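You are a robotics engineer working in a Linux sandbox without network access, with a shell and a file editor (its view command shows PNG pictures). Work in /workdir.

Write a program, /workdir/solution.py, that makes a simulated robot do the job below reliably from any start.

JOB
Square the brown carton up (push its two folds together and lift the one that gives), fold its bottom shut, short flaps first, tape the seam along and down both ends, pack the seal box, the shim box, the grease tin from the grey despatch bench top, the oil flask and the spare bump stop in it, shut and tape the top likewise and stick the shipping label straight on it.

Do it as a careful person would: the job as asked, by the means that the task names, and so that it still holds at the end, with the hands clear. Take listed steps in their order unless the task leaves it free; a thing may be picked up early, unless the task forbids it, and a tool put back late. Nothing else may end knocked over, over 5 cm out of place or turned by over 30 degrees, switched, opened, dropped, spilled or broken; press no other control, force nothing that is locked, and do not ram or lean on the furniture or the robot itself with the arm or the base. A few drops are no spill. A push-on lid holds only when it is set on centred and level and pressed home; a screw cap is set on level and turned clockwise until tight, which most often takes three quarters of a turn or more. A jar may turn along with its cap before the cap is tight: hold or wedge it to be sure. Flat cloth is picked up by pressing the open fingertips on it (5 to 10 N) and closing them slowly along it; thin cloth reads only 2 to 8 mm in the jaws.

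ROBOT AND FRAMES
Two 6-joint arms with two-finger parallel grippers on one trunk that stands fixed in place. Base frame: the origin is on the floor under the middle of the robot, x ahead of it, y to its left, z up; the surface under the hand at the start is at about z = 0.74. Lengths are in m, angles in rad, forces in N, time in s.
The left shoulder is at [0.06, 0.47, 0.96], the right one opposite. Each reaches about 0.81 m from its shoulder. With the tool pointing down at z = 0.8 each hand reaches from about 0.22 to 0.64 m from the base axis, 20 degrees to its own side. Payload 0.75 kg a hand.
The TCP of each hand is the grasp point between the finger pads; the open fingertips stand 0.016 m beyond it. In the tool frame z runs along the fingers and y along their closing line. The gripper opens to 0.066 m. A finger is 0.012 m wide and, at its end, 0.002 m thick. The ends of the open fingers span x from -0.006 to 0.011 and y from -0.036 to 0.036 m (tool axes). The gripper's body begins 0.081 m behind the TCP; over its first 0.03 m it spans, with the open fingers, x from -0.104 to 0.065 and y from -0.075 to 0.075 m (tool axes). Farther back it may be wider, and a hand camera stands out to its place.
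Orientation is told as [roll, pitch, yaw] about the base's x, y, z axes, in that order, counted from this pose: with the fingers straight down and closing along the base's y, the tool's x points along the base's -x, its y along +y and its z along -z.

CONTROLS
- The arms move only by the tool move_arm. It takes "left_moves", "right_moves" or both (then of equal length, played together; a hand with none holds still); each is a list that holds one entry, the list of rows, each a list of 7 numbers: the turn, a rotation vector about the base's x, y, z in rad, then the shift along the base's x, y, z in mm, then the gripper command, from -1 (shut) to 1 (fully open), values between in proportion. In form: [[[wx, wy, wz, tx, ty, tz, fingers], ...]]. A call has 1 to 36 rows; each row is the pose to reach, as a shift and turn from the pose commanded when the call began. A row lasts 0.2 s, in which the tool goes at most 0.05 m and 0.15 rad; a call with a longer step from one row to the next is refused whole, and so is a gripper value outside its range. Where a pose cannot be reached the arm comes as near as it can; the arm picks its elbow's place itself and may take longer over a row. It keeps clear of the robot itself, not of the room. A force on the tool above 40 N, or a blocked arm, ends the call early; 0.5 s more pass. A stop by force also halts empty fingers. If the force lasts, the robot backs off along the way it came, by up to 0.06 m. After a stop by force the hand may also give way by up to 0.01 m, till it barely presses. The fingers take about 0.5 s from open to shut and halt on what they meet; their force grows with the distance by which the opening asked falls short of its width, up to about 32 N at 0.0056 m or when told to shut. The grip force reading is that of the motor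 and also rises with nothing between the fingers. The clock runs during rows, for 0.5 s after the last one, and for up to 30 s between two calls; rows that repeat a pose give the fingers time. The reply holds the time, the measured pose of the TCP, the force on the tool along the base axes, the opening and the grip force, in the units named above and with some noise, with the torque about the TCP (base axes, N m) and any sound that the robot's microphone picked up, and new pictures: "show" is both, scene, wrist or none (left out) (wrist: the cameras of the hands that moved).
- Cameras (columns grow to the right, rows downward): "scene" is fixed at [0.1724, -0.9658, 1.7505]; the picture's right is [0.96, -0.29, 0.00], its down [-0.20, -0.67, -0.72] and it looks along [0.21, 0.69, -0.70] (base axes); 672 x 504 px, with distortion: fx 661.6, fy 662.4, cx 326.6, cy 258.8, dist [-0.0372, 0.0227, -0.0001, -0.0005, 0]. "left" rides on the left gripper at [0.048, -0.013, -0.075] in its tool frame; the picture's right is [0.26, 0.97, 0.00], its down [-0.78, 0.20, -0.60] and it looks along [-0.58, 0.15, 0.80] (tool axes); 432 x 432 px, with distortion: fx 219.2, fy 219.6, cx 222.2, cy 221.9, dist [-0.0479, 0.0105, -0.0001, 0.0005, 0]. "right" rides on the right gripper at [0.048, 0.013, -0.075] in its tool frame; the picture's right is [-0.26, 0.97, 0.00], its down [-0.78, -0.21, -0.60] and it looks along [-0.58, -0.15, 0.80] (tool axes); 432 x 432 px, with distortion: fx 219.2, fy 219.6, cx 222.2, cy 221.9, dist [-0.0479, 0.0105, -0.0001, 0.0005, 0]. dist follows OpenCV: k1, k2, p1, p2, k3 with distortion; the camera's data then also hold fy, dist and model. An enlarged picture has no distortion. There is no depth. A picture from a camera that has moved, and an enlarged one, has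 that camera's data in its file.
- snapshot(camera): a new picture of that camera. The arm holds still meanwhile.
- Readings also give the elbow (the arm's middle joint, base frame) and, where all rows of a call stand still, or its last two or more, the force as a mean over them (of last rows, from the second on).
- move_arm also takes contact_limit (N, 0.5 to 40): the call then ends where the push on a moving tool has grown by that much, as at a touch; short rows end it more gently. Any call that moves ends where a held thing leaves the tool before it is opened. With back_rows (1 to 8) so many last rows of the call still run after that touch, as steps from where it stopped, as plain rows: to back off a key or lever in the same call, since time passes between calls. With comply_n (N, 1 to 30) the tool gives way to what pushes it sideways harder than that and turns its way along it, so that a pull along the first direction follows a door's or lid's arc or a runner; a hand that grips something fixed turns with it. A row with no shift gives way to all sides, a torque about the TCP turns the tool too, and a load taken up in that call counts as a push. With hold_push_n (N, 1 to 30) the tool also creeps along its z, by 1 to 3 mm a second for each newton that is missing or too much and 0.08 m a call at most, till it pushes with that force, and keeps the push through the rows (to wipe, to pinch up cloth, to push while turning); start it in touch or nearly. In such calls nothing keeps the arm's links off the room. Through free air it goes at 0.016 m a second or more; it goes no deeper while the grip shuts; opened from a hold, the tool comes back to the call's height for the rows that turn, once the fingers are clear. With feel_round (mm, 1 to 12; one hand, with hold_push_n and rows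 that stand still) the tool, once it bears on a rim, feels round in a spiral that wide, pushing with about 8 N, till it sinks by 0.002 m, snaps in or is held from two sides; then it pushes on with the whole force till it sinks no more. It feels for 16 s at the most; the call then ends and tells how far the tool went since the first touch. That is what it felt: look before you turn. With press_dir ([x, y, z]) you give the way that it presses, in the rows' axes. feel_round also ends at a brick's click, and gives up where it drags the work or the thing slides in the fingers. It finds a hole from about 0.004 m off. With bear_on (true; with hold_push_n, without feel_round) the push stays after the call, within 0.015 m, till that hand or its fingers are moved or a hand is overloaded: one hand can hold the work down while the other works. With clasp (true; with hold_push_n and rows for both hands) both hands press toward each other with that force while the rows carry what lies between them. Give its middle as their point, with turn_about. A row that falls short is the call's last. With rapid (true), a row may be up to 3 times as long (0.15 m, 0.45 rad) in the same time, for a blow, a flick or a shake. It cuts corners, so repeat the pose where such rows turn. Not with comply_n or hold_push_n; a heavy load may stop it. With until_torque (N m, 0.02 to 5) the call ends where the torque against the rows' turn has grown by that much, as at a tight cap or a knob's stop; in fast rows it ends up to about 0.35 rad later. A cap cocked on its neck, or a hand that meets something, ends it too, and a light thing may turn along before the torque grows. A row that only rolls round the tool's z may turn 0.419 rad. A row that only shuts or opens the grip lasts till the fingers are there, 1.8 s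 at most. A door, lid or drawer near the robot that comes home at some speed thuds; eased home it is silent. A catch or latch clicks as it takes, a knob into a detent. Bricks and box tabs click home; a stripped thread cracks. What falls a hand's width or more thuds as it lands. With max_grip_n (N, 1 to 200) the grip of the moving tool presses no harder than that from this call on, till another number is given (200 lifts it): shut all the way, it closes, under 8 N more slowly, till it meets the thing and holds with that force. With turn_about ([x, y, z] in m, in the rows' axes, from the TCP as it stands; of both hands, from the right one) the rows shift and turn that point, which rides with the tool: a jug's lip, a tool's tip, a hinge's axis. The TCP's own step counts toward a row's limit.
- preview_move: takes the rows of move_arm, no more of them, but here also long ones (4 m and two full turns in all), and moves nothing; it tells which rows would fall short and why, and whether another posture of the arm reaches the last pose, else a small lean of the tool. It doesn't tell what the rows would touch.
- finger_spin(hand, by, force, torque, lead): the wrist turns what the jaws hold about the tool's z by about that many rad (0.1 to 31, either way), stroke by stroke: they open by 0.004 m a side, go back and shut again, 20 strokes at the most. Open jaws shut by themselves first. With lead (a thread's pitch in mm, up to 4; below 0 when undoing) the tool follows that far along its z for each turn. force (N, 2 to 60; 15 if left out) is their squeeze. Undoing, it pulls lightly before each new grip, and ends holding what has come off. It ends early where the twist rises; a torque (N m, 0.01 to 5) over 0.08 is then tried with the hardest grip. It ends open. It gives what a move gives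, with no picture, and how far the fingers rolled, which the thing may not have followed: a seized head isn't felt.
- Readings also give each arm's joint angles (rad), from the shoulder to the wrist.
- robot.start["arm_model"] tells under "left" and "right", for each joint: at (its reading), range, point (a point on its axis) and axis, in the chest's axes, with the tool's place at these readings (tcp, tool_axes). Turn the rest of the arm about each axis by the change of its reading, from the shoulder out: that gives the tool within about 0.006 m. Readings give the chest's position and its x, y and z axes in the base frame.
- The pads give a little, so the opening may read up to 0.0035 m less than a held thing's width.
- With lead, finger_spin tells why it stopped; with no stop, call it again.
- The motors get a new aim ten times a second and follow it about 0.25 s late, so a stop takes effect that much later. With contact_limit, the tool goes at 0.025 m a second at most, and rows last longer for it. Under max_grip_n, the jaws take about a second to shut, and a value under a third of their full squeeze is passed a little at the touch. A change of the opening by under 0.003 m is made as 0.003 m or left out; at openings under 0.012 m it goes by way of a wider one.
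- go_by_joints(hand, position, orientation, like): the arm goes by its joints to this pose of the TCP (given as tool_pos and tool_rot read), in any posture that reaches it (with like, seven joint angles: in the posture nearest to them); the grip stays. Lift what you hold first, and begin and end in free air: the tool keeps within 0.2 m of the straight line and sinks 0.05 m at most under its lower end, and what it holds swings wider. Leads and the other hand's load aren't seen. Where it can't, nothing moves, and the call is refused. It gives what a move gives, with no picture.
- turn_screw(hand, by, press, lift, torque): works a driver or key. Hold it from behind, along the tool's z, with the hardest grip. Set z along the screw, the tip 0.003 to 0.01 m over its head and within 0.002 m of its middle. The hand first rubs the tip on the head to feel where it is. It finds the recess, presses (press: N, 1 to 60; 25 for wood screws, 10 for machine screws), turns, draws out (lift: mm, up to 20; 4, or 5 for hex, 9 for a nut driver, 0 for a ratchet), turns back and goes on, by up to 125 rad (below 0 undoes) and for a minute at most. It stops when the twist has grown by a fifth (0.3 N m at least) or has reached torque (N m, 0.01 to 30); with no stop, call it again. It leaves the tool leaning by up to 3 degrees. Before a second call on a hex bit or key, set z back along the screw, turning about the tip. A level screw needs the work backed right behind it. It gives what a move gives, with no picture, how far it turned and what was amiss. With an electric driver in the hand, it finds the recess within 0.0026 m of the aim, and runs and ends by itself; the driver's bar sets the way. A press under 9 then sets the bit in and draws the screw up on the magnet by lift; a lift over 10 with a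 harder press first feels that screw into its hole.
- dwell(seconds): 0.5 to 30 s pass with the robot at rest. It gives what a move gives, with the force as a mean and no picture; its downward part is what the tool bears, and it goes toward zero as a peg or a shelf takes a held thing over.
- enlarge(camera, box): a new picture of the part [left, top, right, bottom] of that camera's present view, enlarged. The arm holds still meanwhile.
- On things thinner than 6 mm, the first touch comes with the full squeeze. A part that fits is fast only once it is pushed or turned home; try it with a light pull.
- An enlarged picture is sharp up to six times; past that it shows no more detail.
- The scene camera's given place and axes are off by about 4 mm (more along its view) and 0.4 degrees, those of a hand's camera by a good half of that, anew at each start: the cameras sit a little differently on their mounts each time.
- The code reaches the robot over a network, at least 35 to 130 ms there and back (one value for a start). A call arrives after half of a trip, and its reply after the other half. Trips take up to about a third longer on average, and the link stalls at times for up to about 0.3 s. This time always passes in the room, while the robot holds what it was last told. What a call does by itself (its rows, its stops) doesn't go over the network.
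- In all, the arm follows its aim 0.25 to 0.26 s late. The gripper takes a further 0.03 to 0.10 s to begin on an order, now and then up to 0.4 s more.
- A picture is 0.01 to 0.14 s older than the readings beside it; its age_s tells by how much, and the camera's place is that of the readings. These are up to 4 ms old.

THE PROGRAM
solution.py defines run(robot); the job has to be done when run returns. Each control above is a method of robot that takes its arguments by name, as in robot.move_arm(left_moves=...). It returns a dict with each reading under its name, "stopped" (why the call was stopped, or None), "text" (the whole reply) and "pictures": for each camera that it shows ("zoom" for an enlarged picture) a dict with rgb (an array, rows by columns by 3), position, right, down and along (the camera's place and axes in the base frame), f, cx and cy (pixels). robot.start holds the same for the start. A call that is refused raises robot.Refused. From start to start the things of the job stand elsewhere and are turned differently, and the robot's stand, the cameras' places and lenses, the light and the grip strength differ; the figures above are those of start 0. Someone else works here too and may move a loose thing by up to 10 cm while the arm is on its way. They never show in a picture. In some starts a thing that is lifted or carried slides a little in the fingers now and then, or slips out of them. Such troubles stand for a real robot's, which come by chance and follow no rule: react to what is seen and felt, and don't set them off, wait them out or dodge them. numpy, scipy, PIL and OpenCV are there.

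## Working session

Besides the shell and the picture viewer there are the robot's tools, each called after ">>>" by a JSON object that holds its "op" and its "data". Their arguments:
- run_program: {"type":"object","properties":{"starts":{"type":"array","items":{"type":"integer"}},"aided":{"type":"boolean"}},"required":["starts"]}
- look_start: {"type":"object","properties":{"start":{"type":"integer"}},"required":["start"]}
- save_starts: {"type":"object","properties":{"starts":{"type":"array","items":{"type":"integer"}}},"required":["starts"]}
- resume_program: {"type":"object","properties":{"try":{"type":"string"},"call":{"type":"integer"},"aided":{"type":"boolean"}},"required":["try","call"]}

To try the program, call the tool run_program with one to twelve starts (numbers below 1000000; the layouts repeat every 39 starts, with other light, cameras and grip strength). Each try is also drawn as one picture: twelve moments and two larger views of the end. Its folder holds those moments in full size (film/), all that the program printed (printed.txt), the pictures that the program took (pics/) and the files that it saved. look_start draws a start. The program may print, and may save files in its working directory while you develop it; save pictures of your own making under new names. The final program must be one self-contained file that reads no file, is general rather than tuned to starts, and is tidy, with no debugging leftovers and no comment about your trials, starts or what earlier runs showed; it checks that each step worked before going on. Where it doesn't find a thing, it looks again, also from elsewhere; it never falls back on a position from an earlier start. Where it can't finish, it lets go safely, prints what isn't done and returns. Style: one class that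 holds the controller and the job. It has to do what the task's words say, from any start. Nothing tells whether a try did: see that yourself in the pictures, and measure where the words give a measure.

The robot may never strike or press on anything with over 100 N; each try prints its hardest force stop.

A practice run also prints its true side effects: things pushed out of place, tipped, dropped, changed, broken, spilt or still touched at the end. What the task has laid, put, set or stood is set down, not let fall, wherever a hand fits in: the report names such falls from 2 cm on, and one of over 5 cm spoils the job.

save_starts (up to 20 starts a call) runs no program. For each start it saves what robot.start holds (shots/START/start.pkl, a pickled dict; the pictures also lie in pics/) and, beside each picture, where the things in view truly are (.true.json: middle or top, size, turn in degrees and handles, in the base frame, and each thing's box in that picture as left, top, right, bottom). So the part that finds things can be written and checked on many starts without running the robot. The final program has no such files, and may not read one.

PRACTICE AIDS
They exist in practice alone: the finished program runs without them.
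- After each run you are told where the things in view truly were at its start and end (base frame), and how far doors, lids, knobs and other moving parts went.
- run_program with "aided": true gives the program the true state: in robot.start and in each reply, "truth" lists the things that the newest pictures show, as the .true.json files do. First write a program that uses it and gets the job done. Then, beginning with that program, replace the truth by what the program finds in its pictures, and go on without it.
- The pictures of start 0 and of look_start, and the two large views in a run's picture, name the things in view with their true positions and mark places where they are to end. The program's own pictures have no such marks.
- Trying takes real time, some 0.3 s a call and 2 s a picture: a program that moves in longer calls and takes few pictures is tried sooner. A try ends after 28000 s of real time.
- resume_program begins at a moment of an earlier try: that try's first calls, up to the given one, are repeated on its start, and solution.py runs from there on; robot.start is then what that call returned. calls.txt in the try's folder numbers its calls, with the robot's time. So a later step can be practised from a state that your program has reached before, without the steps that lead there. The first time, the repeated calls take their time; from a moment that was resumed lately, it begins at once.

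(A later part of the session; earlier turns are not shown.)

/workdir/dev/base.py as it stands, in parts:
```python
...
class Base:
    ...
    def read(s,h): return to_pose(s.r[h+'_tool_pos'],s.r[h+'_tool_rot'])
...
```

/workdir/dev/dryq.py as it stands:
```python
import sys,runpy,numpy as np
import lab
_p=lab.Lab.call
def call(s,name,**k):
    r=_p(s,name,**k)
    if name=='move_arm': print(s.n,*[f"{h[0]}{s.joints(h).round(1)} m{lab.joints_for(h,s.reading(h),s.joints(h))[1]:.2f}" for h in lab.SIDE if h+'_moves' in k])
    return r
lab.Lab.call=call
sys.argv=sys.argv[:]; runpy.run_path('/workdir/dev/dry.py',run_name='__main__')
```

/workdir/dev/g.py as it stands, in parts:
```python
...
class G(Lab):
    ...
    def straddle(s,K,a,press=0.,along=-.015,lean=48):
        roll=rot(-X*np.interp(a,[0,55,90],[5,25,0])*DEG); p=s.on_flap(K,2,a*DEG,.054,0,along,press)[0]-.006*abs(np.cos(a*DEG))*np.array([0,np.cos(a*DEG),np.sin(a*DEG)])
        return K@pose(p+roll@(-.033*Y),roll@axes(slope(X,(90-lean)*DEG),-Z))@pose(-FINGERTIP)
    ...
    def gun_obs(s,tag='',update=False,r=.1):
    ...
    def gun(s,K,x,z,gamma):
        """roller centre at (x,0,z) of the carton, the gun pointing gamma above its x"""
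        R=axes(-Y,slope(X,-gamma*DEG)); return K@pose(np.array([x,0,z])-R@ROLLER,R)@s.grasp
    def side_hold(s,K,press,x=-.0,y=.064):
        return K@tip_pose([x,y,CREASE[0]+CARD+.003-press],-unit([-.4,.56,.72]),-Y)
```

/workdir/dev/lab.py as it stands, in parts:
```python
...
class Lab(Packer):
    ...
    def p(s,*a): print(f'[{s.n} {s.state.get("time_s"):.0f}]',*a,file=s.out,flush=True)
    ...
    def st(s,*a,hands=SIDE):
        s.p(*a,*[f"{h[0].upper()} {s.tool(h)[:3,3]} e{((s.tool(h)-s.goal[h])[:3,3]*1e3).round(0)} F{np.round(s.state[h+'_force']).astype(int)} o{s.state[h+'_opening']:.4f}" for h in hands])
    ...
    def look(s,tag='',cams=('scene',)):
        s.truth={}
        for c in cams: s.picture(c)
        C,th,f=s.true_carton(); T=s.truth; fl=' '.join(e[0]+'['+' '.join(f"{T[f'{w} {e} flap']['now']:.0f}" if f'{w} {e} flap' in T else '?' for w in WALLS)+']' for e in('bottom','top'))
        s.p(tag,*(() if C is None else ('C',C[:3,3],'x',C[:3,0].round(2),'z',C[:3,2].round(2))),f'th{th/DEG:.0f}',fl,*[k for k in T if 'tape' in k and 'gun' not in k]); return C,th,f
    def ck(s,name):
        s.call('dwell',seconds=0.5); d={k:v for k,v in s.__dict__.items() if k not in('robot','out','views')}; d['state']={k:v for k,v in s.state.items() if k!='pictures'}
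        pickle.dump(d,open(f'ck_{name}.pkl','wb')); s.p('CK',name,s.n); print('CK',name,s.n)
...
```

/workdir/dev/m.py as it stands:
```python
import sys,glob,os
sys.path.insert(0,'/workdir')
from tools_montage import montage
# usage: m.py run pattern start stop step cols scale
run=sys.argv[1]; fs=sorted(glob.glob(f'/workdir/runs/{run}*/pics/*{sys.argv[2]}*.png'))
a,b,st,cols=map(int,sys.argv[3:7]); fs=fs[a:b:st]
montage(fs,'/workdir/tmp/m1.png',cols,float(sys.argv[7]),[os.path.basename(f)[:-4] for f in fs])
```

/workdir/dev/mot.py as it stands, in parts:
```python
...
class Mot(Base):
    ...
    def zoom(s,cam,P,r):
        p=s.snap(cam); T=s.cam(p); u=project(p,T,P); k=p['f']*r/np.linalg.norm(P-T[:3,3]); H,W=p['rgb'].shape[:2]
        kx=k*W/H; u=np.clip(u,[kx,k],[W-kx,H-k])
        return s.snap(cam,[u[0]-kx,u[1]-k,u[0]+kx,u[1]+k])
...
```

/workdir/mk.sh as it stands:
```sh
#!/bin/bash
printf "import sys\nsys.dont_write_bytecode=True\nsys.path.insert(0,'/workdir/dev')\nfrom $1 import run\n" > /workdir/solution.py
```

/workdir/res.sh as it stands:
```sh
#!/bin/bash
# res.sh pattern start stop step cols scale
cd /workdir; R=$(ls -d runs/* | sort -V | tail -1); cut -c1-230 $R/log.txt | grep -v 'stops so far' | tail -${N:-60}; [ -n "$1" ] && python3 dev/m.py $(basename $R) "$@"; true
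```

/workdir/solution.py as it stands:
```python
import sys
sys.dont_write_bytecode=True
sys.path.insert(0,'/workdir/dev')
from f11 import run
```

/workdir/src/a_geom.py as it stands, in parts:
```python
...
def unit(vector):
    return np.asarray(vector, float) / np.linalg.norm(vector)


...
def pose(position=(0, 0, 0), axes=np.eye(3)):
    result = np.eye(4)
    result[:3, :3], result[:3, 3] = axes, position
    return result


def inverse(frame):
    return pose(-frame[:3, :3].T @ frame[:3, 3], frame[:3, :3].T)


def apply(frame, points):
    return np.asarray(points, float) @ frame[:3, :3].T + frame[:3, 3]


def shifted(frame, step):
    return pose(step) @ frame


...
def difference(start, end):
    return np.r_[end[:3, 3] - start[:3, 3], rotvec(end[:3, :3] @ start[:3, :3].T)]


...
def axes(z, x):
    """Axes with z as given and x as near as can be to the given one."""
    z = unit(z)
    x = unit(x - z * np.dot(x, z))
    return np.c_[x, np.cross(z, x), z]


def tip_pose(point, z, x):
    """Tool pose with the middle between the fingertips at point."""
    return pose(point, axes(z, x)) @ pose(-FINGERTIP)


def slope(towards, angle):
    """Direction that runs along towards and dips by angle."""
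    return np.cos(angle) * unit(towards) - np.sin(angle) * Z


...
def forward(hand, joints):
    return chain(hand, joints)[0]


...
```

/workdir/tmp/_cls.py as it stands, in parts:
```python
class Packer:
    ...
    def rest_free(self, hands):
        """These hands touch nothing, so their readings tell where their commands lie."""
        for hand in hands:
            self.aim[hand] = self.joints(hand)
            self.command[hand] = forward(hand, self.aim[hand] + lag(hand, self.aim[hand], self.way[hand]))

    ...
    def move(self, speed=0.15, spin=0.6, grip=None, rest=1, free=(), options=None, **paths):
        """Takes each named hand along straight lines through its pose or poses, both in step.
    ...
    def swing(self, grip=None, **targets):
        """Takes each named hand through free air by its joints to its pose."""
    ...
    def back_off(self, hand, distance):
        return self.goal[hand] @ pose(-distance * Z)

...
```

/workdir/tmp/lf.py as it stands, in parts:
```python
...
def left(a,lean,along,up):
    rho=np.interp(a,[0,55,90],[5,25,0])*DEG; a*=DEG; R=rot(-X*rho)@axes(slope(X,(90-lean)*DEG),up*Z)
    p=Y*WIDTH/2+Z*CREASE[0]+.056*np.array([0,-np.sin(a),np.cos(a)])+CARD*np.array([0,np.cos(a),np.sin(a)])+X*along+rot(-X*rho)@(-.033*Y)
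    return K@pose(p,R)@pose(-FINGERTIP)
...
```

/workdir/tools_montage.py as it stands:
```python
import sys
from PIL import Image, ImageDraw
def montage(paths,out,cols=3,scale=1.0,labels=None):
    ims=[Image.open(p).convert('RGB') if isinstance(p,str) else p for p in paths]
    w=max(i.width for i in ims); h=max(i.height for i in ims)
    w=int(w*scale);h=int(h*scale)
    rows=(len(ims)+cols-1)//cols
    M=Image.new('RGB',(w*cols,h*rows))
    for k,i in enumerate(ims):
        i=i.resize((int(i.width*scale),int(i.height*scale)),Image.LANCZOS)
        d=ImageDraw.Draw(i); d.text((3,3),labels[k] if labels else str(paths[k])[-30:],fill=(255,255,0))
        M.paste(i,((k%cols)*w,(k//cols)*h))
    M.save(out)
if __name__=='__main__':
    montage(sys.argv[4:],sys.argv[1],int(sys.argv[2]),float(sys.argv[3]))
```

View /workdir/tmp/m1.png

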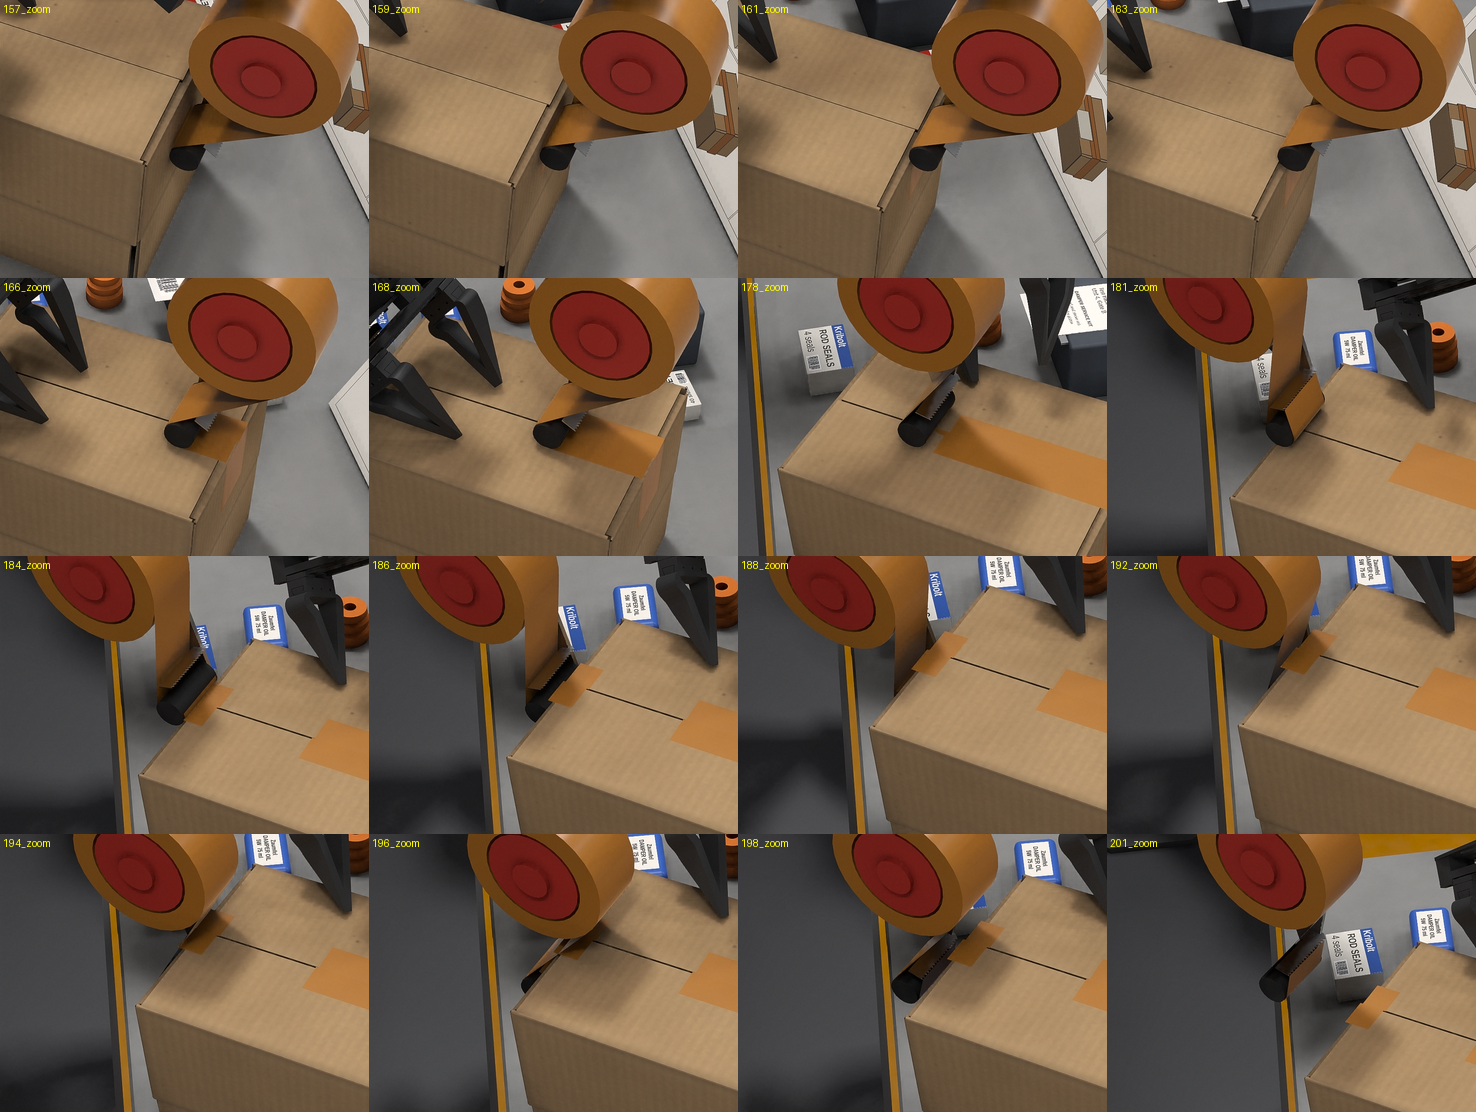

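```bash
cd /workdir; cat > tmp/stiff.py <<'E'
import sys; sys.path.insert(0,'/workdir/dev')
from lab import *
D=np.vstack([np.loadtxt(f) for f in glob.glob('/workdir/runs/*/lag.txt')])
def jac(h,q): T=forward(h,q); return np.array([difference(T,forward(h,q+s))/1e-4 for s in 1e-4*np.eye(6)])
for sd,h in((1,'left'),(-1,'right')):
    R=D[D[:,0]==sd]; A=[];B=[];W=[]
    for r in R:
        q,c=r[1:7],r[7:13]; A.append(c-q); B.append(-jac(h,q)@r[13:19]); W.append(lag(h,q,0))
    A,B,W=map(np.array,(A,B,W))
    for j in range(6):
        x=np.linalg.lstsq(np.c_[A[:,j],W[:,j]],B[:,j],rcond=None)[0] if np.abs(W[:,j]).max()>1e-6 else np.linalg.lstsq(A[:,j:j+1],B[:,j],rcond=None)[0]
        print(h,j,x.round(1),'range',A[:,j].min().round(3),A[:,j].max().round(3),'res',np.std(B[:,j]-np.c_[A[:,j],W[:,j]][:,:len(x)]@x).round(2))
E
python3 tmp/stiff.py
cat > dev/f11.py <<'E'
from g import *
def run(robot):
    s=G(robot,resume=('037','half')); K=s.K
    def go(*A):
        for a in A:
            s.move(right=s.gun(K,*a),speed=.04); s.gun_obs(str(a),r=.11)
    go(*[(.04,.045,g) for g in(-70,-60,-50,-40)]); go(*[(x,.045,-38) for x in(0,-.04,-.08,-.115)]); s.ck('end')
    go((-.122,.045,-35),(-.118,.035,-35),(-.11,.02,-35),(-.11,0,-35)); s.ck('down')
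    go((-.11,0,-42),(-.11,0,-49),(-.11,0,-56),(-.16,0,-56),(-.2,.1,-56)); s.look()
E
./mk.sh f11; cd dev; python3 dry.py f11 037 half | tail
```

```text
left 0 [254.1] range -0.001 0.002 res 0.58
left 1 [ 243.5 -236.1] range -0.034 0.028 res 0.7
left 2 [ 286.5 -277.1] range -0.006 0.02 res 0.37
left 3 [79.  24.1] range -0.025 0.015 res 0.18
left 4 [  18.8 -420.4] range -0.007 0.008 res 0.49
left 5 [8.5] range -0.043 0.013 res 0.05
right 0 [93.7] range -0.038 0.028 res 1.34
right 1 [49.5 36.7] range -0.039 0.007 res 1.29
right 2 [ 228.2 -102.4] range -0.02 0.012 res 2.2
right 3 [ 21.5 158.5] range -0.003 0.034 res 0.4
right 4 [  68.7 -474.4] range -0.015 0.013 res 2.28
right 5 [8.7] range -0.047 0.059 res 0.13
CK end 161
CK down 170
dry ok 213.9
```

>>> {"op": "resume_program", "data": {"try": "037_start21", "call": 144, "aided": true}}

```text
start 21: the program ran to its end; ended at 217 s after 37 calls; force stops 0; side effects: w carton back bottom is still touched; w gun is still touched; picture: runs/038_start21/film.png
truly, at the start (base frame, m): brown carton middle [0.37, -0.065, 0.742], turned -90.0 degrees; seal box middle [0.255, 0.235, 0.756], turned -87.0 degrees; brown carton inside top [0.325, -0.065, 0.828], turned -90.0 degrees; shim box middle [0.565, 0.08, 0.751], turned 93.0 degrees; grease tin middle [0.33, 0.135, 0.753], turned -80.0 degrees; oil flask middle [0.34, 0.243, 0.755], turned -93.0 degrees; spare bump stop middle [0.433, 0.264, 0.76], turned -16.0 degrees; shipping label middle [0.525, 0.195, 0.815], turned -90.0 degrees; brown carton left wall middle [0.37, -0.03, 0.749], turned to 2.0 degrees (shut 90.0, open 0.0); brown carton left bottom flap middle [0.28, -0.03, 0.749], turned to 0.0 degrees (shut 90.0, open 0.0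); brown carton front bottom flap middle [0.276, -0.065, 0.742], turned to 0.0 degrees (shut 90.0, open 0.0); brown carton left top flap middle [0.46, -0.03, 0.749], turned to 0.0 degrees (shut 90.0, open 0.0); brown carton front top flap middle [0.464, -0.065, 0.742], turned to 0.0 degrees (shut 90.0, open 0.0); brown carton back wall middle [0.37, -0.235, 0.752], turned to 178.0 degrees (shut 90.0, open 0.0); brown carton back bottom flap middle [0.276, -0.235, 0.752], turned to 0.0 degrees (shut 90.0, open 0.0); brown carton back top flap middle [0.464, -0.235, 0.752], turned to 0.0 degrees (shut 90.0, open 0.0)
truly, at the end (base frame, m): brown carton middle [0.304, -0.162, 0.876], turned -35.0 degrees; seal box middle [0.255, 0.235, 0.756], turned -87.0 degrees; brown carton inside top [0.354, -0.091, 0.921], turned -35.0 degrees; shim box middle [0.565, 0.08, 0.751], turned 93.0 degrees; grease tin middle [0.331, 0.141, 0.753], turned -80.0 degrees; oil flask middle [0.34, 0.255, 0.755], turned -93.0 degrees; spare bump stop middle [0.433, 0.264, 0.76], turned -16.0 degrees; shipping label middle [0.525, 0.195, 0.815], turned -90.0 degrees; brown carton back bottom flap middle [0.381, -0.057, 0.927], turned to 90.3 degrees (shut 90.0, open 0.0); red tape gun middle [0.154, 0.046, 1.122], turned -40.0 degrees; brown carton back wall middle [0.406, -0.022, 0.876], turned to 90.8 degrees (shut 90.0, open 0.0); brown carton left bottom flap middle [0.29, -0.047, 0.923], turned to 90.0 degrees (shut 90.0, open 0.0); brown carton right bottom flap middle [0.419, -0.137, 0.923], turned to 90.0 degrees (shut 90.0, open 0.0); brown carton front bottom flap middle [0.329, -0.127, 0.927], turned to 90.2 degrees (shut 90.0, open 0.0); brown carton left wall middle [0.255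, -0.021, 0.876], turned to 89.2 degrees (shut 90.0, open 0.0); brown carton right wall middle [0.454, -0.162, 0.876], turned to 89.2 degrees (shut 90.0, open 0.0)
truly, parts that move: brown carton left wall turns from 90 (shut) to 0 (open) degrees: 2 at the start, 2 to 89.3 on the way, 89.2 at the end; brown carton left bottom flap turns from 90 (shut) to 0 (open) degrees: 0 at the start, 0 to 90 on the way, 90 at the end; brown carton front bottom flap turns from 90 (shut) to 0 (open) degrees: 0 at the start, 0 to 90.3 on the way, 90.2 at the end; brown carton left top flap turns from 90 (shut) to 0 (open) degrees: 0 at the start, 0 to 2.8 on the way, 2.8 at the end; brown carton front top flap turns from 90 (shut) to 0 (open) degrees: 0 at the start, 0 to 2.3 on the way, 2.3 at the end; brown carton back wall turns from 90 (shut) to 0 (open) degrees: 178 at the start, 90.7 to 178 on the way, 90.8 at the end; brown carton back bottom flap turns from 90 (shut) to 0 (open) degrees: 0 at the start, 0 to 90.3 on the way, 90.3 at the end; brown carton back top flap turns from 90 (shut) to 0 (open) degrees: 0 at the start, 0 to 0 on the way, 0 at the end
CK end 161
CK down 170
```

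```bash
cd /workdir; N=110 ./res.sh zoom 0 100 1 5 0.45 | sed 's/ L \[.*o0.0[0-9]* R/ R/'
```

```text
[146 186] (0.04, 0.045, -70) roller [0.042 0.003 0.065] slip [ 1.  1.  1. -2.  2. -1.] R [ 0.364 -0.085  1.126] e[-3.  2. 18.] F[1 2 9] o0.0217
[148 188] (0.04, 0.045, -60) roller [0.044 0.    0.065] slip [ 1.  0.  1. -2.  3. -0.] R [ 0.338 -0.066  1.115] e[-2.  2. 16.] F[-1  0  6] o0.0217
[150 190] (0.04, 0.045, -50) roller [0.044 0.001 0.065] slip [ 1.  0.  1. -2.  2. -0.] R [ 0.315 -0.048  1.1  ] e[-2.  3. 15.] F[1 0 5] o0.0217
[152 191] (0.04, 0.045, -40) roller [ 0.045 -0.001  0.066] slip [ 2. -0.  1. -2.  2. -0.] R [ 0.292 -0.034  1.078] e[-2.  2. 12.] F[0 0 5] o0.0217
[153 193] text ['heard: rip']
[154 193] (0, 0.045, -38) roller [ 0.008 -0.001  0.066] slip [ 2. -0.  1. -1.  2. -1.] R [ 0.259 -0.009  1.074] e[ 2. -0. 12.] F[  0 -10  -1] o0.0217
[155 195] text ['heard: rip']
[156 195] (-0.04, 0.045, -38) roller [-0.031 -0.     0.065] slip [ 1.  0.  1. -1.  2. -1.] R [0.227 0.013 1.074] e[ 2. -0. 11.] F[  2 -11   0] o0.0220
[157 197] text ['heard: rip']
[158 197] (-0.08, 0.045, -38) roller [-0.071 -0.     0.066] slip [ 2. -0.  1. -1.  2. -1.] R [0.194 0.036 1.074] e[ 2. -1. 12.] F[  3 -12   0] o0.0220
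[159 199] text ['heard: rip']
[160 199] (-0.115, 0.045, -38) roller [-0.105 -0.     0.065] slip [ 2.  1.  1. -1.  2. -1.] R [0.166 0.056 1.074] e[ 3. -1. 12.] F[  2 -13  -2] o0.0220
[161 200] CK end 161
[163 201] (-0.122, 0.045, -35) roller [-0.115 -0.002  0.066] slip [ 1.  0.  1. -1.  2. -1.] R [0.152 0.065 1.067] e[ 0. -0. 12.] F[  2 -13  -1] o0.0220
[165 202] (-0.118, 0.035, -35) roller [-0.11   0.001  0.066] slip [ 2.  0.  1. -2.  2. -2.] R [0.153 0.064 1.062] e[-2.  1. 17.] F[-3 16  5] o0.0220
[166 204] text ['heard: rip']
[167 204] (-0.11, 0.02, -35) roller [-0.095  0.002  0.065] slip [ 2.  1.  1. -3.  2. -5.] R [0.158 0.06  1.05 ] e[-4.  2. 20.] F[-3 14  6] o0.0227
[169 205] (-0.11, 0, -35) roller [-0.083  0.     0.066] slip [ 2.  1.  1.  3.  4. -8.] R [0.16  0.062 1.035] e[-1.  3. 24.] F[-2  4 13] o0.0241
[170 206] CK down 170
[171 208] text ['heard: rip']
[172 208] (-0.11, 0, -42) roller [-0.079 -0.003  0.066] slip [ 2.  1.  1.  4.  4. -8.] R [0.174 0.051 1.055] e[-2.  2. 29.] F[-2 12 10] o0.0241
[174 209] (-0.11, 0, -49) roller [-0.073 -0.003  0.067] slip [ 2.  1.  0.  5.  5. -9.] R [0.19  0.04  1.071] e[-2.  3. 32.] F[-2  9 13] o0.0245
[176 211] (-0.11, 0, -56) roller [-0.069 -0.003  0.067] slip [ 2.  1.  1.  5.  5. -9.] R [0.205 0.027 1.087] e[-3.  2. 38.] F[-3  9 16] o0.0245
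[177 213] text ['heard: rip']
[178 213] (-0.16, 0, -56) roller [-0.094 -0.014  0.069] slip [  2.   1.   1.  13.   8. -12.] R [0.178 0.054 1.075] e[11. -0. 25.] F[  3 -10   6] o0.0273
[179 217] text ['heard: snap']
[180 217] (-0.2, 0.1, -56) roller [-0.21 -0.01  0.1 ] slip [-2. -0. -4. -1.  3.  3.] R [0.132 0.079 1.153] e[-2.  2.  4.] F[  4 -18 -13] o0.0220
[181 217]  C [ 0.355 -0.092  0.875] x [ 0.82 -0.58  0.  ] z [-0. -0.  1.] th89 b[90 90 90 90] t[? -0 ? ?]
```

View /workdir/tmp/m1.png

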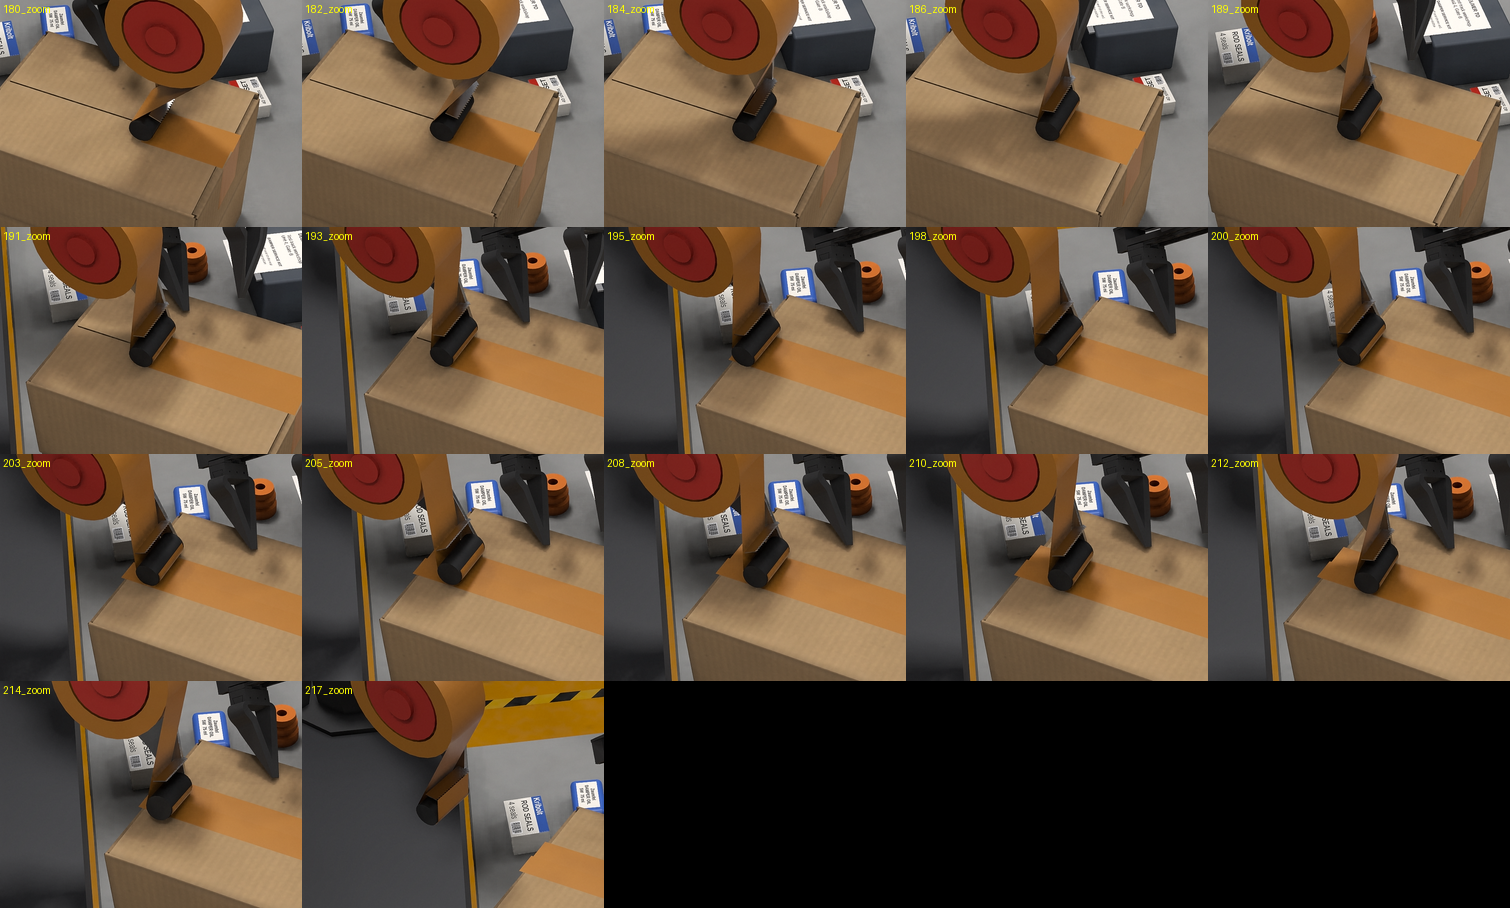

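```bash
cd /workdir; cat dev/plot.py; cat >> tmp/stiff.py <<'E'
h='right'; R=D[D[:,0]==-1]
for r in R[-34:]:
    q,c=r[1:7],r[7:13]; print(((c-q-lag(h,q,0))*1e3).round(0).astype(int),(-jac(h,q)@r[13:19]).round(2))
E
python3 tmp/stiff.py | tail -34
```

```text
import cv2,numpy as np
def plots(P,cols,w=220,h=200,out='/workdir/tmp/m1.png'):
    """P: list of (title,[(x,y,colour),...])"""
    rows=-(-len(P)//cols); im=np.full((rows*h,cols*w,3),255,np.uint8)
    for i,(t,S) in enumerate(P):
        ox,oy=i%cols*w,i//cols*h; xs=np.concatenate([s[0] for s in S]); ys=np.concatenate([s[1] for s in S]); x0,x1,y0,y1=xs.min(),xs.max(),ys.min(),ys.max()
        f=lambda x,y:(int(ox+8+(x-x0)/(x1-x0+1e-12)*(w-16)),int(oy+h-18-(y-y0)/(y1-y0+1e-12)*(h-40)))
        cv2.rectangle(im,(ox,oy),(ox+w,oy+h),(0,0,0))
        if y0<0<y1: cv2.line(im,f(x0,0),f(x1,0),(200,200,200))
        if x0<0<x1: cv2.line(im,f(0,y0),f(0,y1),(200,200,200))
        for x,y,c in S:
            for a,b in zip(x,y): cv2.circle(im,f(a,b),1,c,-1)
        cv2.putText(im,f'{t} y {y0:.3g}..{y1:.3g}',(ox+3,oy+12),0,.38,(0,0,0)); cv2.putText(im,f'x {x0:.3g}..{x1:.3g}',(ox+3,oy+h-4),0,.38,(0,0,0))
    cv2.imwrite(out,im)
[ 7 25 -8 28  8 22] [ 0.97 -1.55 -3.07  1.1  -1.74  0.32]
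[ 7 -5  8 20  4 14] [ 1.54 -0.96  2.67  0.51  2.24  0.15]
[-2 -5 22  9 -3 -5] [ 0.04  0.33  3.58 -0.09  2.3  -0.07]
[ -8   0  14  24  10 -12] [ 0.15  0.24  3.4   0.1   2.44 -0.02]
[ -9   1  13  26   9 -15] [ 0.13 -0.37  2.57  0.07  2.04 -0.03]
[-10   2  12  28   9 -19] [ 0.11 -0.5   2.19  0.07  1.82 -0.01]
[-10   2  12  28   7 -20] [ 0.44 -0.36  2.71  0.11  2.02 -0.07]
[-6 18  3 12 -5 13] [ 1.66 -1.54 -3.78 -0.69 -2.08  0.01]
[-5 21 -9 14  6 22] [ 2.26 -0.77 -2.89 -1.05 -2.36  0.02]
[-3 16 -5  9  3  0] [ 2.51 -0.84 -2.96 -1.55 -2.67 -0.21]
[-18 -17   7   7   3  -4] [-3.96 -3.45  1.73 -0.64  4.05 -0.29]
[-25  23   2   4   5 -15] [-1.84  0.8   1.21 -0.51  0.64 -0.44]
[-25 -15   7  12   0 -16] [-3.88 -2.96  2.13 -0.48  3.75 -0.35]
[-33 -12   7  14  -1 -25] [-3.47 -2.2   2.44 -0.51  3.34 -0.29]
[-38  -8  16  11  -7 -47] [-3.43 -1.36  2.97 -0.63  3.07 -0.45]
[-7 12  1  8 -9 -1] [ 2.1  -2.56 -4.63 -1.25 -2.31 -0.14]
[ -7   5  15  16 -14  -2] [ 1.57 -2.67 -4.51 -1.11 -2.7  -0.15]
[-12  26  24  22   1  12] [-0.19  3.68  3.87  0.52  1.21  0.04]
[-13  27  22  29   1  30] [-0.64  3.12  2.72  0.85  0.87  0.18]
[-11  22  24  29  -3  38] [-0.13  2.48  2.18  1.08  0.45  0.21]
[-10  24  10  32  -2  44] [-0.2   2.35  1.77  1.23  0.01  0.29]
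[ 0 27 -9 29  4 51] [ 1.85  0.61 -2.11 -0.09 -1.94  0.36]
[ 0 24 -6 37 -3 48] [ 2.36  0.91 -1.88  0.2  -2.13  0.36]
[ 0 27 -7 33  0 50] [ 2.84  0.88 -2.14  0.19 -2.57  0.4 ]
[  2  28 -10  35   2  50] [ 2.52  0.24 -2.51 -0.   -2.64  0.41]
[-2 25 -4 27 -2 51] [ 2.31  0.62 -1.99 -0.14 -2.47  0.31]
[-13   3   8  38  -5  80] [-3.07  0.21  2.69  1.81  2.47  0.54]
[-16   5  15  39  -8 108] [-3.03  0.71  2.76  2.09  2.03  0.78]
[-14  39   7  67  -6 153] [-1.23  4.79  3.01  3.8  -0.5   1.24]
[-18  17  16  67 -11 144] [-2.39  2.67  3.64  3.6   1.22  1.24]
[-21  16  25  74 -16 140] [-2.3   4.39  4.53  3.72  0.91  1.19]
[-26  27  30  73 -16 127] [-2.75  5.44  5.69  3.74  1.26  1.21]
[  6  31  11  74  -9 147] [ 2.42  3.33 -0.24  2.84 -2.28  1.41]
[ -5 -14  52  13 -20  18] [ 3.48 -2.93 -3.95 -0.8  -4.04 -0.16]
```

```bash
cd /workdir
python3 - <<'E'
s=open('dev/g.py').read()
a=s.index("    def side_hold")
s=s[:a]+'''    def side_hold(s,K,press,x=-.03,y=.064):
        return K@tip_pose([x,y,CREASE[0]+CARD+.003-press],slope(-Y,55*DEG),-Y)
    def tape(s,K):
        def go(*A,speed=.05):
            s.move(right=[s.gun(K,*a) for a in A],speed=speed); s.gun_obs(str(A[-1]),r=.11)
        go((.095,0,-90)); go((.095,.035,-90),(.098,.062,-88),(.092,.05,-85),(.04,.05,-80))
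        s.move(left=[s.straddle(K,90,-.012),shifted(s.straddle(K,90,-.04),-K[:3,0]*.02)],speed=.06,free=['left'])
        s.move(left=s.side_hold(K,-.025),free=['left']); s.move(left=s.side_hold(K,.014),speed=.05); s.look('side hold')
        go((-.03,.047,-60),(-.10,.042,-36),(-.13,.042,-35)); go((-.142,.044,-35),(-.138,.036,-35),(-.112,.034,-35)); go((-.112,0,-35))
        go((-.112,0,-56)); go((-.17,0.01,-56),(-.18,.1,-56)); s.rest_free(['right']); s.look()
    def gun_back(s):
        T=s.home@pose([-.042,-.0165,.025],axes([np.sin(42*DEG),0,-np.cos(42*DEG)],X))
        s.move(right=s.gun(s.K,-.05,.14,-70)); s.swing(right=shifted(T,Z*.2)); s.move(right=shifted(T,Z*.06),free=['right']); s.st(); s.move(right=T,speed=.04); s.gun_obs('set')
        s.move(grip={'right':.4},rest=4); s.move(right=[s.back_off('right',.04),shifted(s.back_off('right',.04),Z*.2)],free=['right']); s.look(); s.p(s.truth.get('red tape gun'))
    def view(s,hand,eye,target,up=Z):
        z=unit(np.array(target)-eye); C=pose(eye,np.c_[unit(np.cross(z,up)),np.cross(z,unit(np.cross(z,up))),z]); return C@inverse(s.mount[hand])
'''
open('dev/g.py','w').write(s)
E
cat > dev/f11.py <<'E'
from g import *
def run(robot):
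    s=G(robot,resume=('035','gun')); K=s.K
    s.tape(K); s.ck('taped'); s.gun_back()
    s.move(left=s.back_off('left',.1),free=['left']); s.swing(left=s.view('left',apply(K,[-.24,.03,.13]),apply(K,[-.12,0,.03]),-Z)); s.look('',['left']); s.ck('back')
E
./mk.sh f11; cd dev; python3 dryq.py f11 035 gun | tail -24
```

```text
125 r[ 0.6  0.1  1.6  0.3  0.9 -0.5] m0.65
127 r[ 0.9 -0.   1.5 -0.1  0.9 -0.1] m0.72
129 l[ 1.3  0.4  1.5 -0.8  0.7  1.2] m0.47
130 l[0.8 0.7 1.  0.7 1.3 1.6] m0.46
131 l[0.8 0.7 1.1 0.7 1.3 1.6] m0.53
133 r[ 1.7  0.6  1.1 -1.1  1.6  0.5] m0.51
135 r[ 1.7  0.5  1.2 -1.1  1.5  0.6] m0.68
137 r[ 1.7  0.6  1.2 -1.1  1.5  0.7] m0.63
139 r[ 1.6  0.3  1.4 -0.9  1.2  0.7] m0.94
141 r[ 1.7  0.5  0.8 -0.8  1.6  0.4] m0.21
CK taped 144
145 r[ 1.3  0.1  1.1 -0.5  1.3  0.2] m0.61
146 r[-0.4 -0.5  2.6  0.8  0.5  2.1] m0.27
147 r[-0.3  0.1  2.7  2.4  0.5  0.3] m0.27
148 r[-0.4  0.4  2.7  2.7  0.7  0. ] m0.34
150 r[-0.4  0.4  2.7  2.7  0.7  0. ] m0.34
151 r[-0.4 -0.6  2.5  0.6  0.7  2.3] m0.49
153 l[0.7 0.6 0.9 0.6 1.5 1.6] m0.35
154 l[ 1.3  0.3  1.7 -0.1  0.9  0.3] m0.70
CK back 156
dry ok 218.5
```

>>> {"op": "resume_program", "data": {"try": "035_start21", "call": 124, "aided": true}}

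```text
start 21: the program ran to its end; ended at 222 s after 32 calls; force stops 0; side effects: none; picture: runs/039_start21/film.png
truly, at the start (base frame, m): brown carton middle [0.37, -0.065, 0.742], turned -90.0 degrees; seal box middle [0.255, 0.235, 0.756], turned -87.0 degrees; brown carton inside top [0.325, -0.065, 0.828], turned -90.0 degrees; shim box middle [0.565, 0.08, 0.751], turned 93.0 degrees; grease tin middle [0.33, 0.135, 0.753], turned -80.0 degrees; oil flask middle [0.34, 0.243, 0.755], turned -93.0 degrees; spare bump stop middle [0.433, 0.264, 0.76], turned -16.0 degrees; shipping label middle [0.525, 0.195, 0.815], turned -90.0 degrees; brown carton left wall middle [0.37, -0.03, 0.749], turned to 2.0 degrees (shut 90.0, open 0.0); brown carton left bottom flap middle [0.28, -0.03, 0.749], turned to 0.0 degrees (shut 90.0, open 0.0); brown carton front bottom flap middle [0.276, -0.065, 0.742], turned to 0.0 degrees (shut 90.0, open 0.0); brown carton left top flap middle [0.46, -0.03, 0.749], turned to 0.0 degrees (shut 90.0, open 0.0); brown carton front top flap middle [0.464, -0.065, 0.742], turned to 0.0 degrees (shut 90.0, open 0.0); brown carton back wall middle [0.37, -0.235, 0.752], turned to 178.0 degrees (shut 90.0, open 0.0); brown carton back bottom flap middle [0.276, -0.235, 0.752], turned to 0.0 degrees (shut 90.0, open 0.0); brown carton back top flap middle [0.464, -0.235, 0.752], turned to 0.0 degrees (shut 90.0, open 0.0)
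truly, at the end (base frame, m): brown carton middle [0.297, -0.153, 0.876], turned -35.0 degrees; seal box middle [0.255, 0.235, 0.756], turned -87.0 degrees; brown carton inside top [0.347, -0.082, 0.921], turned -35.0 degrees; shim box middle [0.565, 0.08, 0.751], turned 93.0 degrees; grease tin middle [0.331, 0.141, 0.753], turned -80.0 degrees; oil flask middle [0.34, 0.255, 0.755], turned -93.0 degrees; spare bump stop middle [0.433, 0.264, 0.76], turned -16.0 degrees; shipping label middle [0.525, 0.195, 0.815], turned -90.0 degrees; brown carton left wall middle [0.249, -0.012, 0.876], turned to 89.1 degrees (shut 90.0, open 0.0); brown carton left bottom flap middle [0.284, -0.037, 0.923], turned to 90.0 degrees (shut 90.0, open 0.0); brown carton left top flap middle [0.251, -0.013, 0.787], turned to 2.8 degrees (shut 90.0, open 0.0); brown carton back bottom flap middle [0.375, -0.047, 0.927], turned to 90.3 degrees (shut 90.0, open 0.0); brown carton front bottom flap middle [0.322, -0.117, 0.927], turned to 90.2 degrees (shut 90.0, open 0.0); brown carton back wall middle [0.4, -0.012, 0.876], turned to 90.9 degrees (shut 90.0, open 0.0); brown carton back top flap middle [0.4, -0.012, 0.783], turned to -0.4 degrees (shut 90.0, open 0.0); brown carton right bottom flap middle [0.413, -0.127, 0.923], turned to 90.0 degrees (shut 90.0, open 0.0)
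truly, parts that move: brown carton left wall turns from 90 (shut) to 0 (open) degrees: 2 at the start, 2 to 89.1 on the way, 89.1 at the end; brown carton left bottom flap turns from 90 (shut) to 0 (open) degrees: 0 at the start, 0 to 90 on the way, 90 at the end; brown carton front bottom flap turns from 90 (shut) to 0 (open) degrees: 0 at the start, 0 to 90.3 on the way, 90.2 at the end; brown carton left top flap turns from 90 (shut) to 0 (open) degrees: 0 at the start, 0 to 2.8 on the way, 2.8 at the end; brown carton front top flap turns from 90 (shut) to 0 (open) degrees: 0 at the start, -0.1 to 2.3 on the way, 1 at the end; brown carton back wall turns from 90 (shut) to 0 (open) degrees: 178 at the start, 90.7 to 178 on the way, 90.9 at the end; brown carton back bottom flap turns from 90 (shut) to 0 (open) degrees: 0 at the start, 0 to 90.3 on the way, 90.3 at the end; brown carton back top flap turns from 90 (shut) to 0 (open) degrees: 0 at the start, -0.4 to 0 on the way, -0.4 at the end
CK taped 144
CK back 156
```

```bash
cd /workdir; N=110 ./res.sh '[mt].png' 0 100 1 5 0.45 2>/dev/null| sed 's/ L \[.*o0.0[0-9]* R/ R/'; python3 - <<'E'
import glob,sys
sys.path.insert(0,'/workdir')
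from tools_montage import montage
fs=sorted(glob.glob('/workdir/runs/039*/pics/*zoom.png'))[:7]+sorted(glob.glob('/workdir/runs/039*/pics/*left.png'))
montage(fs,'/workdir/tmp/m1.png',4,.55,[f[-12:-4] for f in fs])
E
```

```text
[126 167] (0.095, 0, -90) roller [ 0.128 -0.005 -0.001] slip [-0.  0.  1. -1. -0. -2.] R [ 0.474 -0.169  1.064] e[  8. -13.   2.] F[14  4 -1] o0.0220
[127 171] text ['heard: rip, rip, rip']
[128 171] (0.04, 0.05, -80) roller [0.045 0.002 0.065] slip [ 0.  0.  1. -2.  2.  0.] R [ 0.396 -0.107  1.13 ] e[ 2. -1. 15.] F[7 8 6] o0.0217
[132 178] side hold C [ 0.347 -0.085  0.875] x [ 0.82 -0.58  0.  ] z [-0.  0.  1.] th89 b[90 90 90 90] t[2 -0 ? ?]
[133 186] text ['heard: rip, rip, rip, rip, rip']
[134 186] (-0.13, 0.042, -35) roller [-0.119 -0.002  0.065] slip [ 0.  0.  1. -2.  3. -1.] R [0.148 0.069 1.065] e[ 3. -0. 13.] F[ 1 -8  2] o0.0220
[135 188] text ['heard: rip']
[136 188] (-0.112, 0.034, -35) roller [-0.102 -0.001  0.065] slip [ 1.  1.  1. -2.  2. -3.] R [0.158 0.061 1.06 ] e[-2.  2. 16.] F[-4 16  4] o0.0220
[137 189] text ['heard: rip']
[138 189] (-0.112, 0, -35) roller [-0.084 -0.003  0.067] slip [ 1.  1.  0.  3.  4. -8.] R [0.16  0.063 1.035] e[-0.  3. 25.] F[-2  3 12] o0.0241
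[139 192] text ['heard: rip']
[140 192] (-0.112, 0, -56) roller [-0.069 -0.006  0.067] slip [  1.   1.   0.   7.   6. -10.] R [0.205 0.028 1.086] e[-2.  1. 37.] F[-1  8 16] o0.0248
[141 195] text ['heard: rip']
[142 195] (-0.18, 0.1, -56) roller [-0.19  -0.012  0.101] slip [-2.  0. -2. -3.  4.  3.] R [0.149 0.067 1.154] e[-2.  1.  5.] F[  2 -18 -13] o0.0220
[143 195]  C [ 0.347 -0.085  0.875] x [ 0.82 -0.58  0.  ] z [-0.  0.  1.] th89 b[90 90 90 90] t[? -0 ? ?]
[144 197] CK taped 144
[146 206] text ['heard: snap']
[147 208] R [ 0.358 -0.518  0.827] e[-1. -0.  2.] F[1 0 2] o0.0220
[149 210] set roller [ 0.416 -0.25  -0.107] slip [-2. -2. -0. -2.  6.  0.] R [ 0.36  -0.518  0.768] e[ 1. -0.  3.] F[-3  0  6] o0.0217
[152 215]  C [ 0.347 -0.085  0.875] x [ 0.82 -0.58  0.  ] z [-0.  0.  1.] th89 b[90 90 90 90] t[2 -0 ? ?]
[152 215] {'name': 'red tape gun', 'centre': [0.406, -0.5, 0.769], 'size': [0.307, 0.125, 0.058], 'yaw': 5.0, 'tilt': 0, 'foot_top_z': [0.74, 0.798], 'handles': [[0.314, -0.525, 0.769]]}
[155 221]  C [ 0.348 -0.082  0.875] x [ 0.82 -0.58 -0.  ] z [ 0. -0.  1.] th89 b[90 90 90 90] t[? ? -0 3]
[156 222] CK back 156
```

View /workdir/tmp/m1.png

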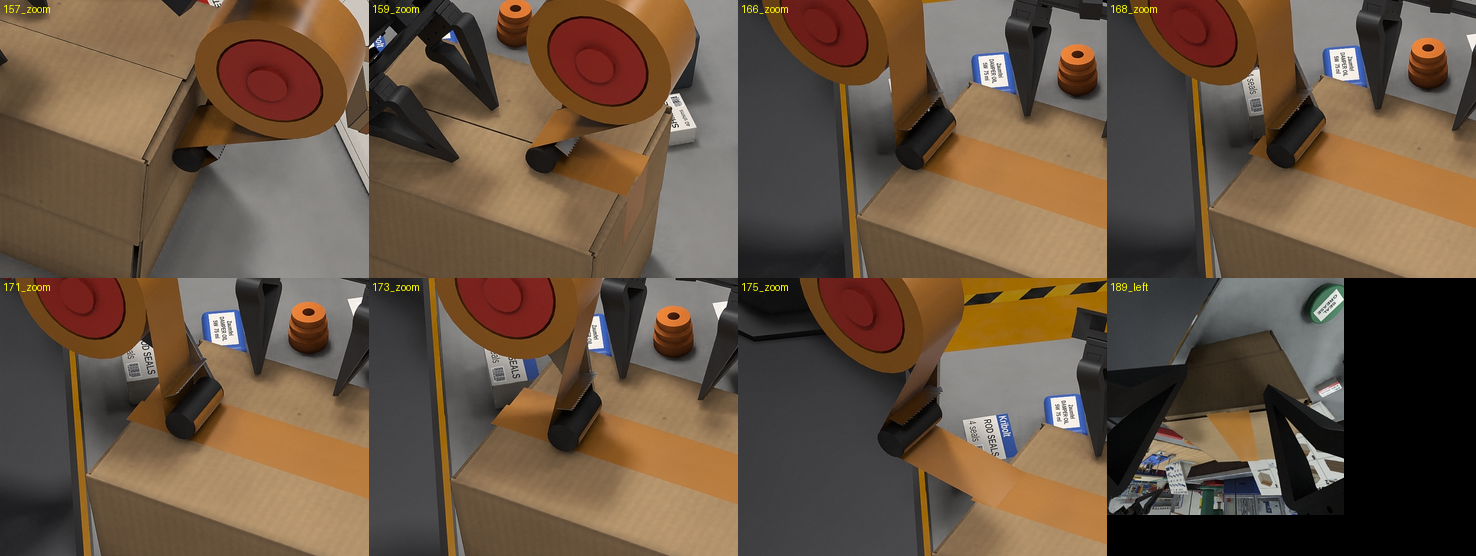

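```bash
cd /workdir; grep -m3 -n 'roller' runs/039*/log.txt | cut -c1-200; cat > dev/f12.py <<'E'
from g import *
def run(robot):
    s=G(robot,resume=('037','half')); K=s.K
    def go(*A):
        for a in A:
            s.move(right=s.gun(K,*a),speed=.04); s.gun_obs(str(np.round(a,3)),r=.06)
    go((-.04,.055,-62)); go(*np.linspace((-.04,.055,-62),(-.115,.055,-40),10)[1:])
E
./mk.sh f12
```

```text
1:[126 167] (0.095, 0, -90) roller [ 0.128 -0.005 -0.001] slip [-0.  0.  1. -1. -0. -2.] L [ 0.326 -0.081  0.945] e[ 0. -5. 14.] F[-1  0 11] o0.0661 R [ 0.474 -0.169  1.064] e[  8. -13.   2.] F[14  4 
3:[128 171] (0.04, 0.05, -80) roller [0.045 0.002 0.065] slip [ 0.  0.  1. -2.  2.  0.] L [ 0.326 -0.081  0.944] e[-0. -5. 13.] F[ 0  0 12] o0.0661 R [ 0.396 -0.107  1.13 ] e[ 2. -1. 15.] F[7 8 6] o0.
6:[134 186] (-0.13, 0.042, -35) roller [-0.119 -0.002  0.065] slip [ 0.  0.  1. -2.  3. -1.] L [ 0.375 -0.012  0.942] e[ 0. -2. 11.] F[ 3  1 15] o0.0661 R [0.148 0.069 1.065] e[ 3. -0. 13.] F[ 1 -8  2
```

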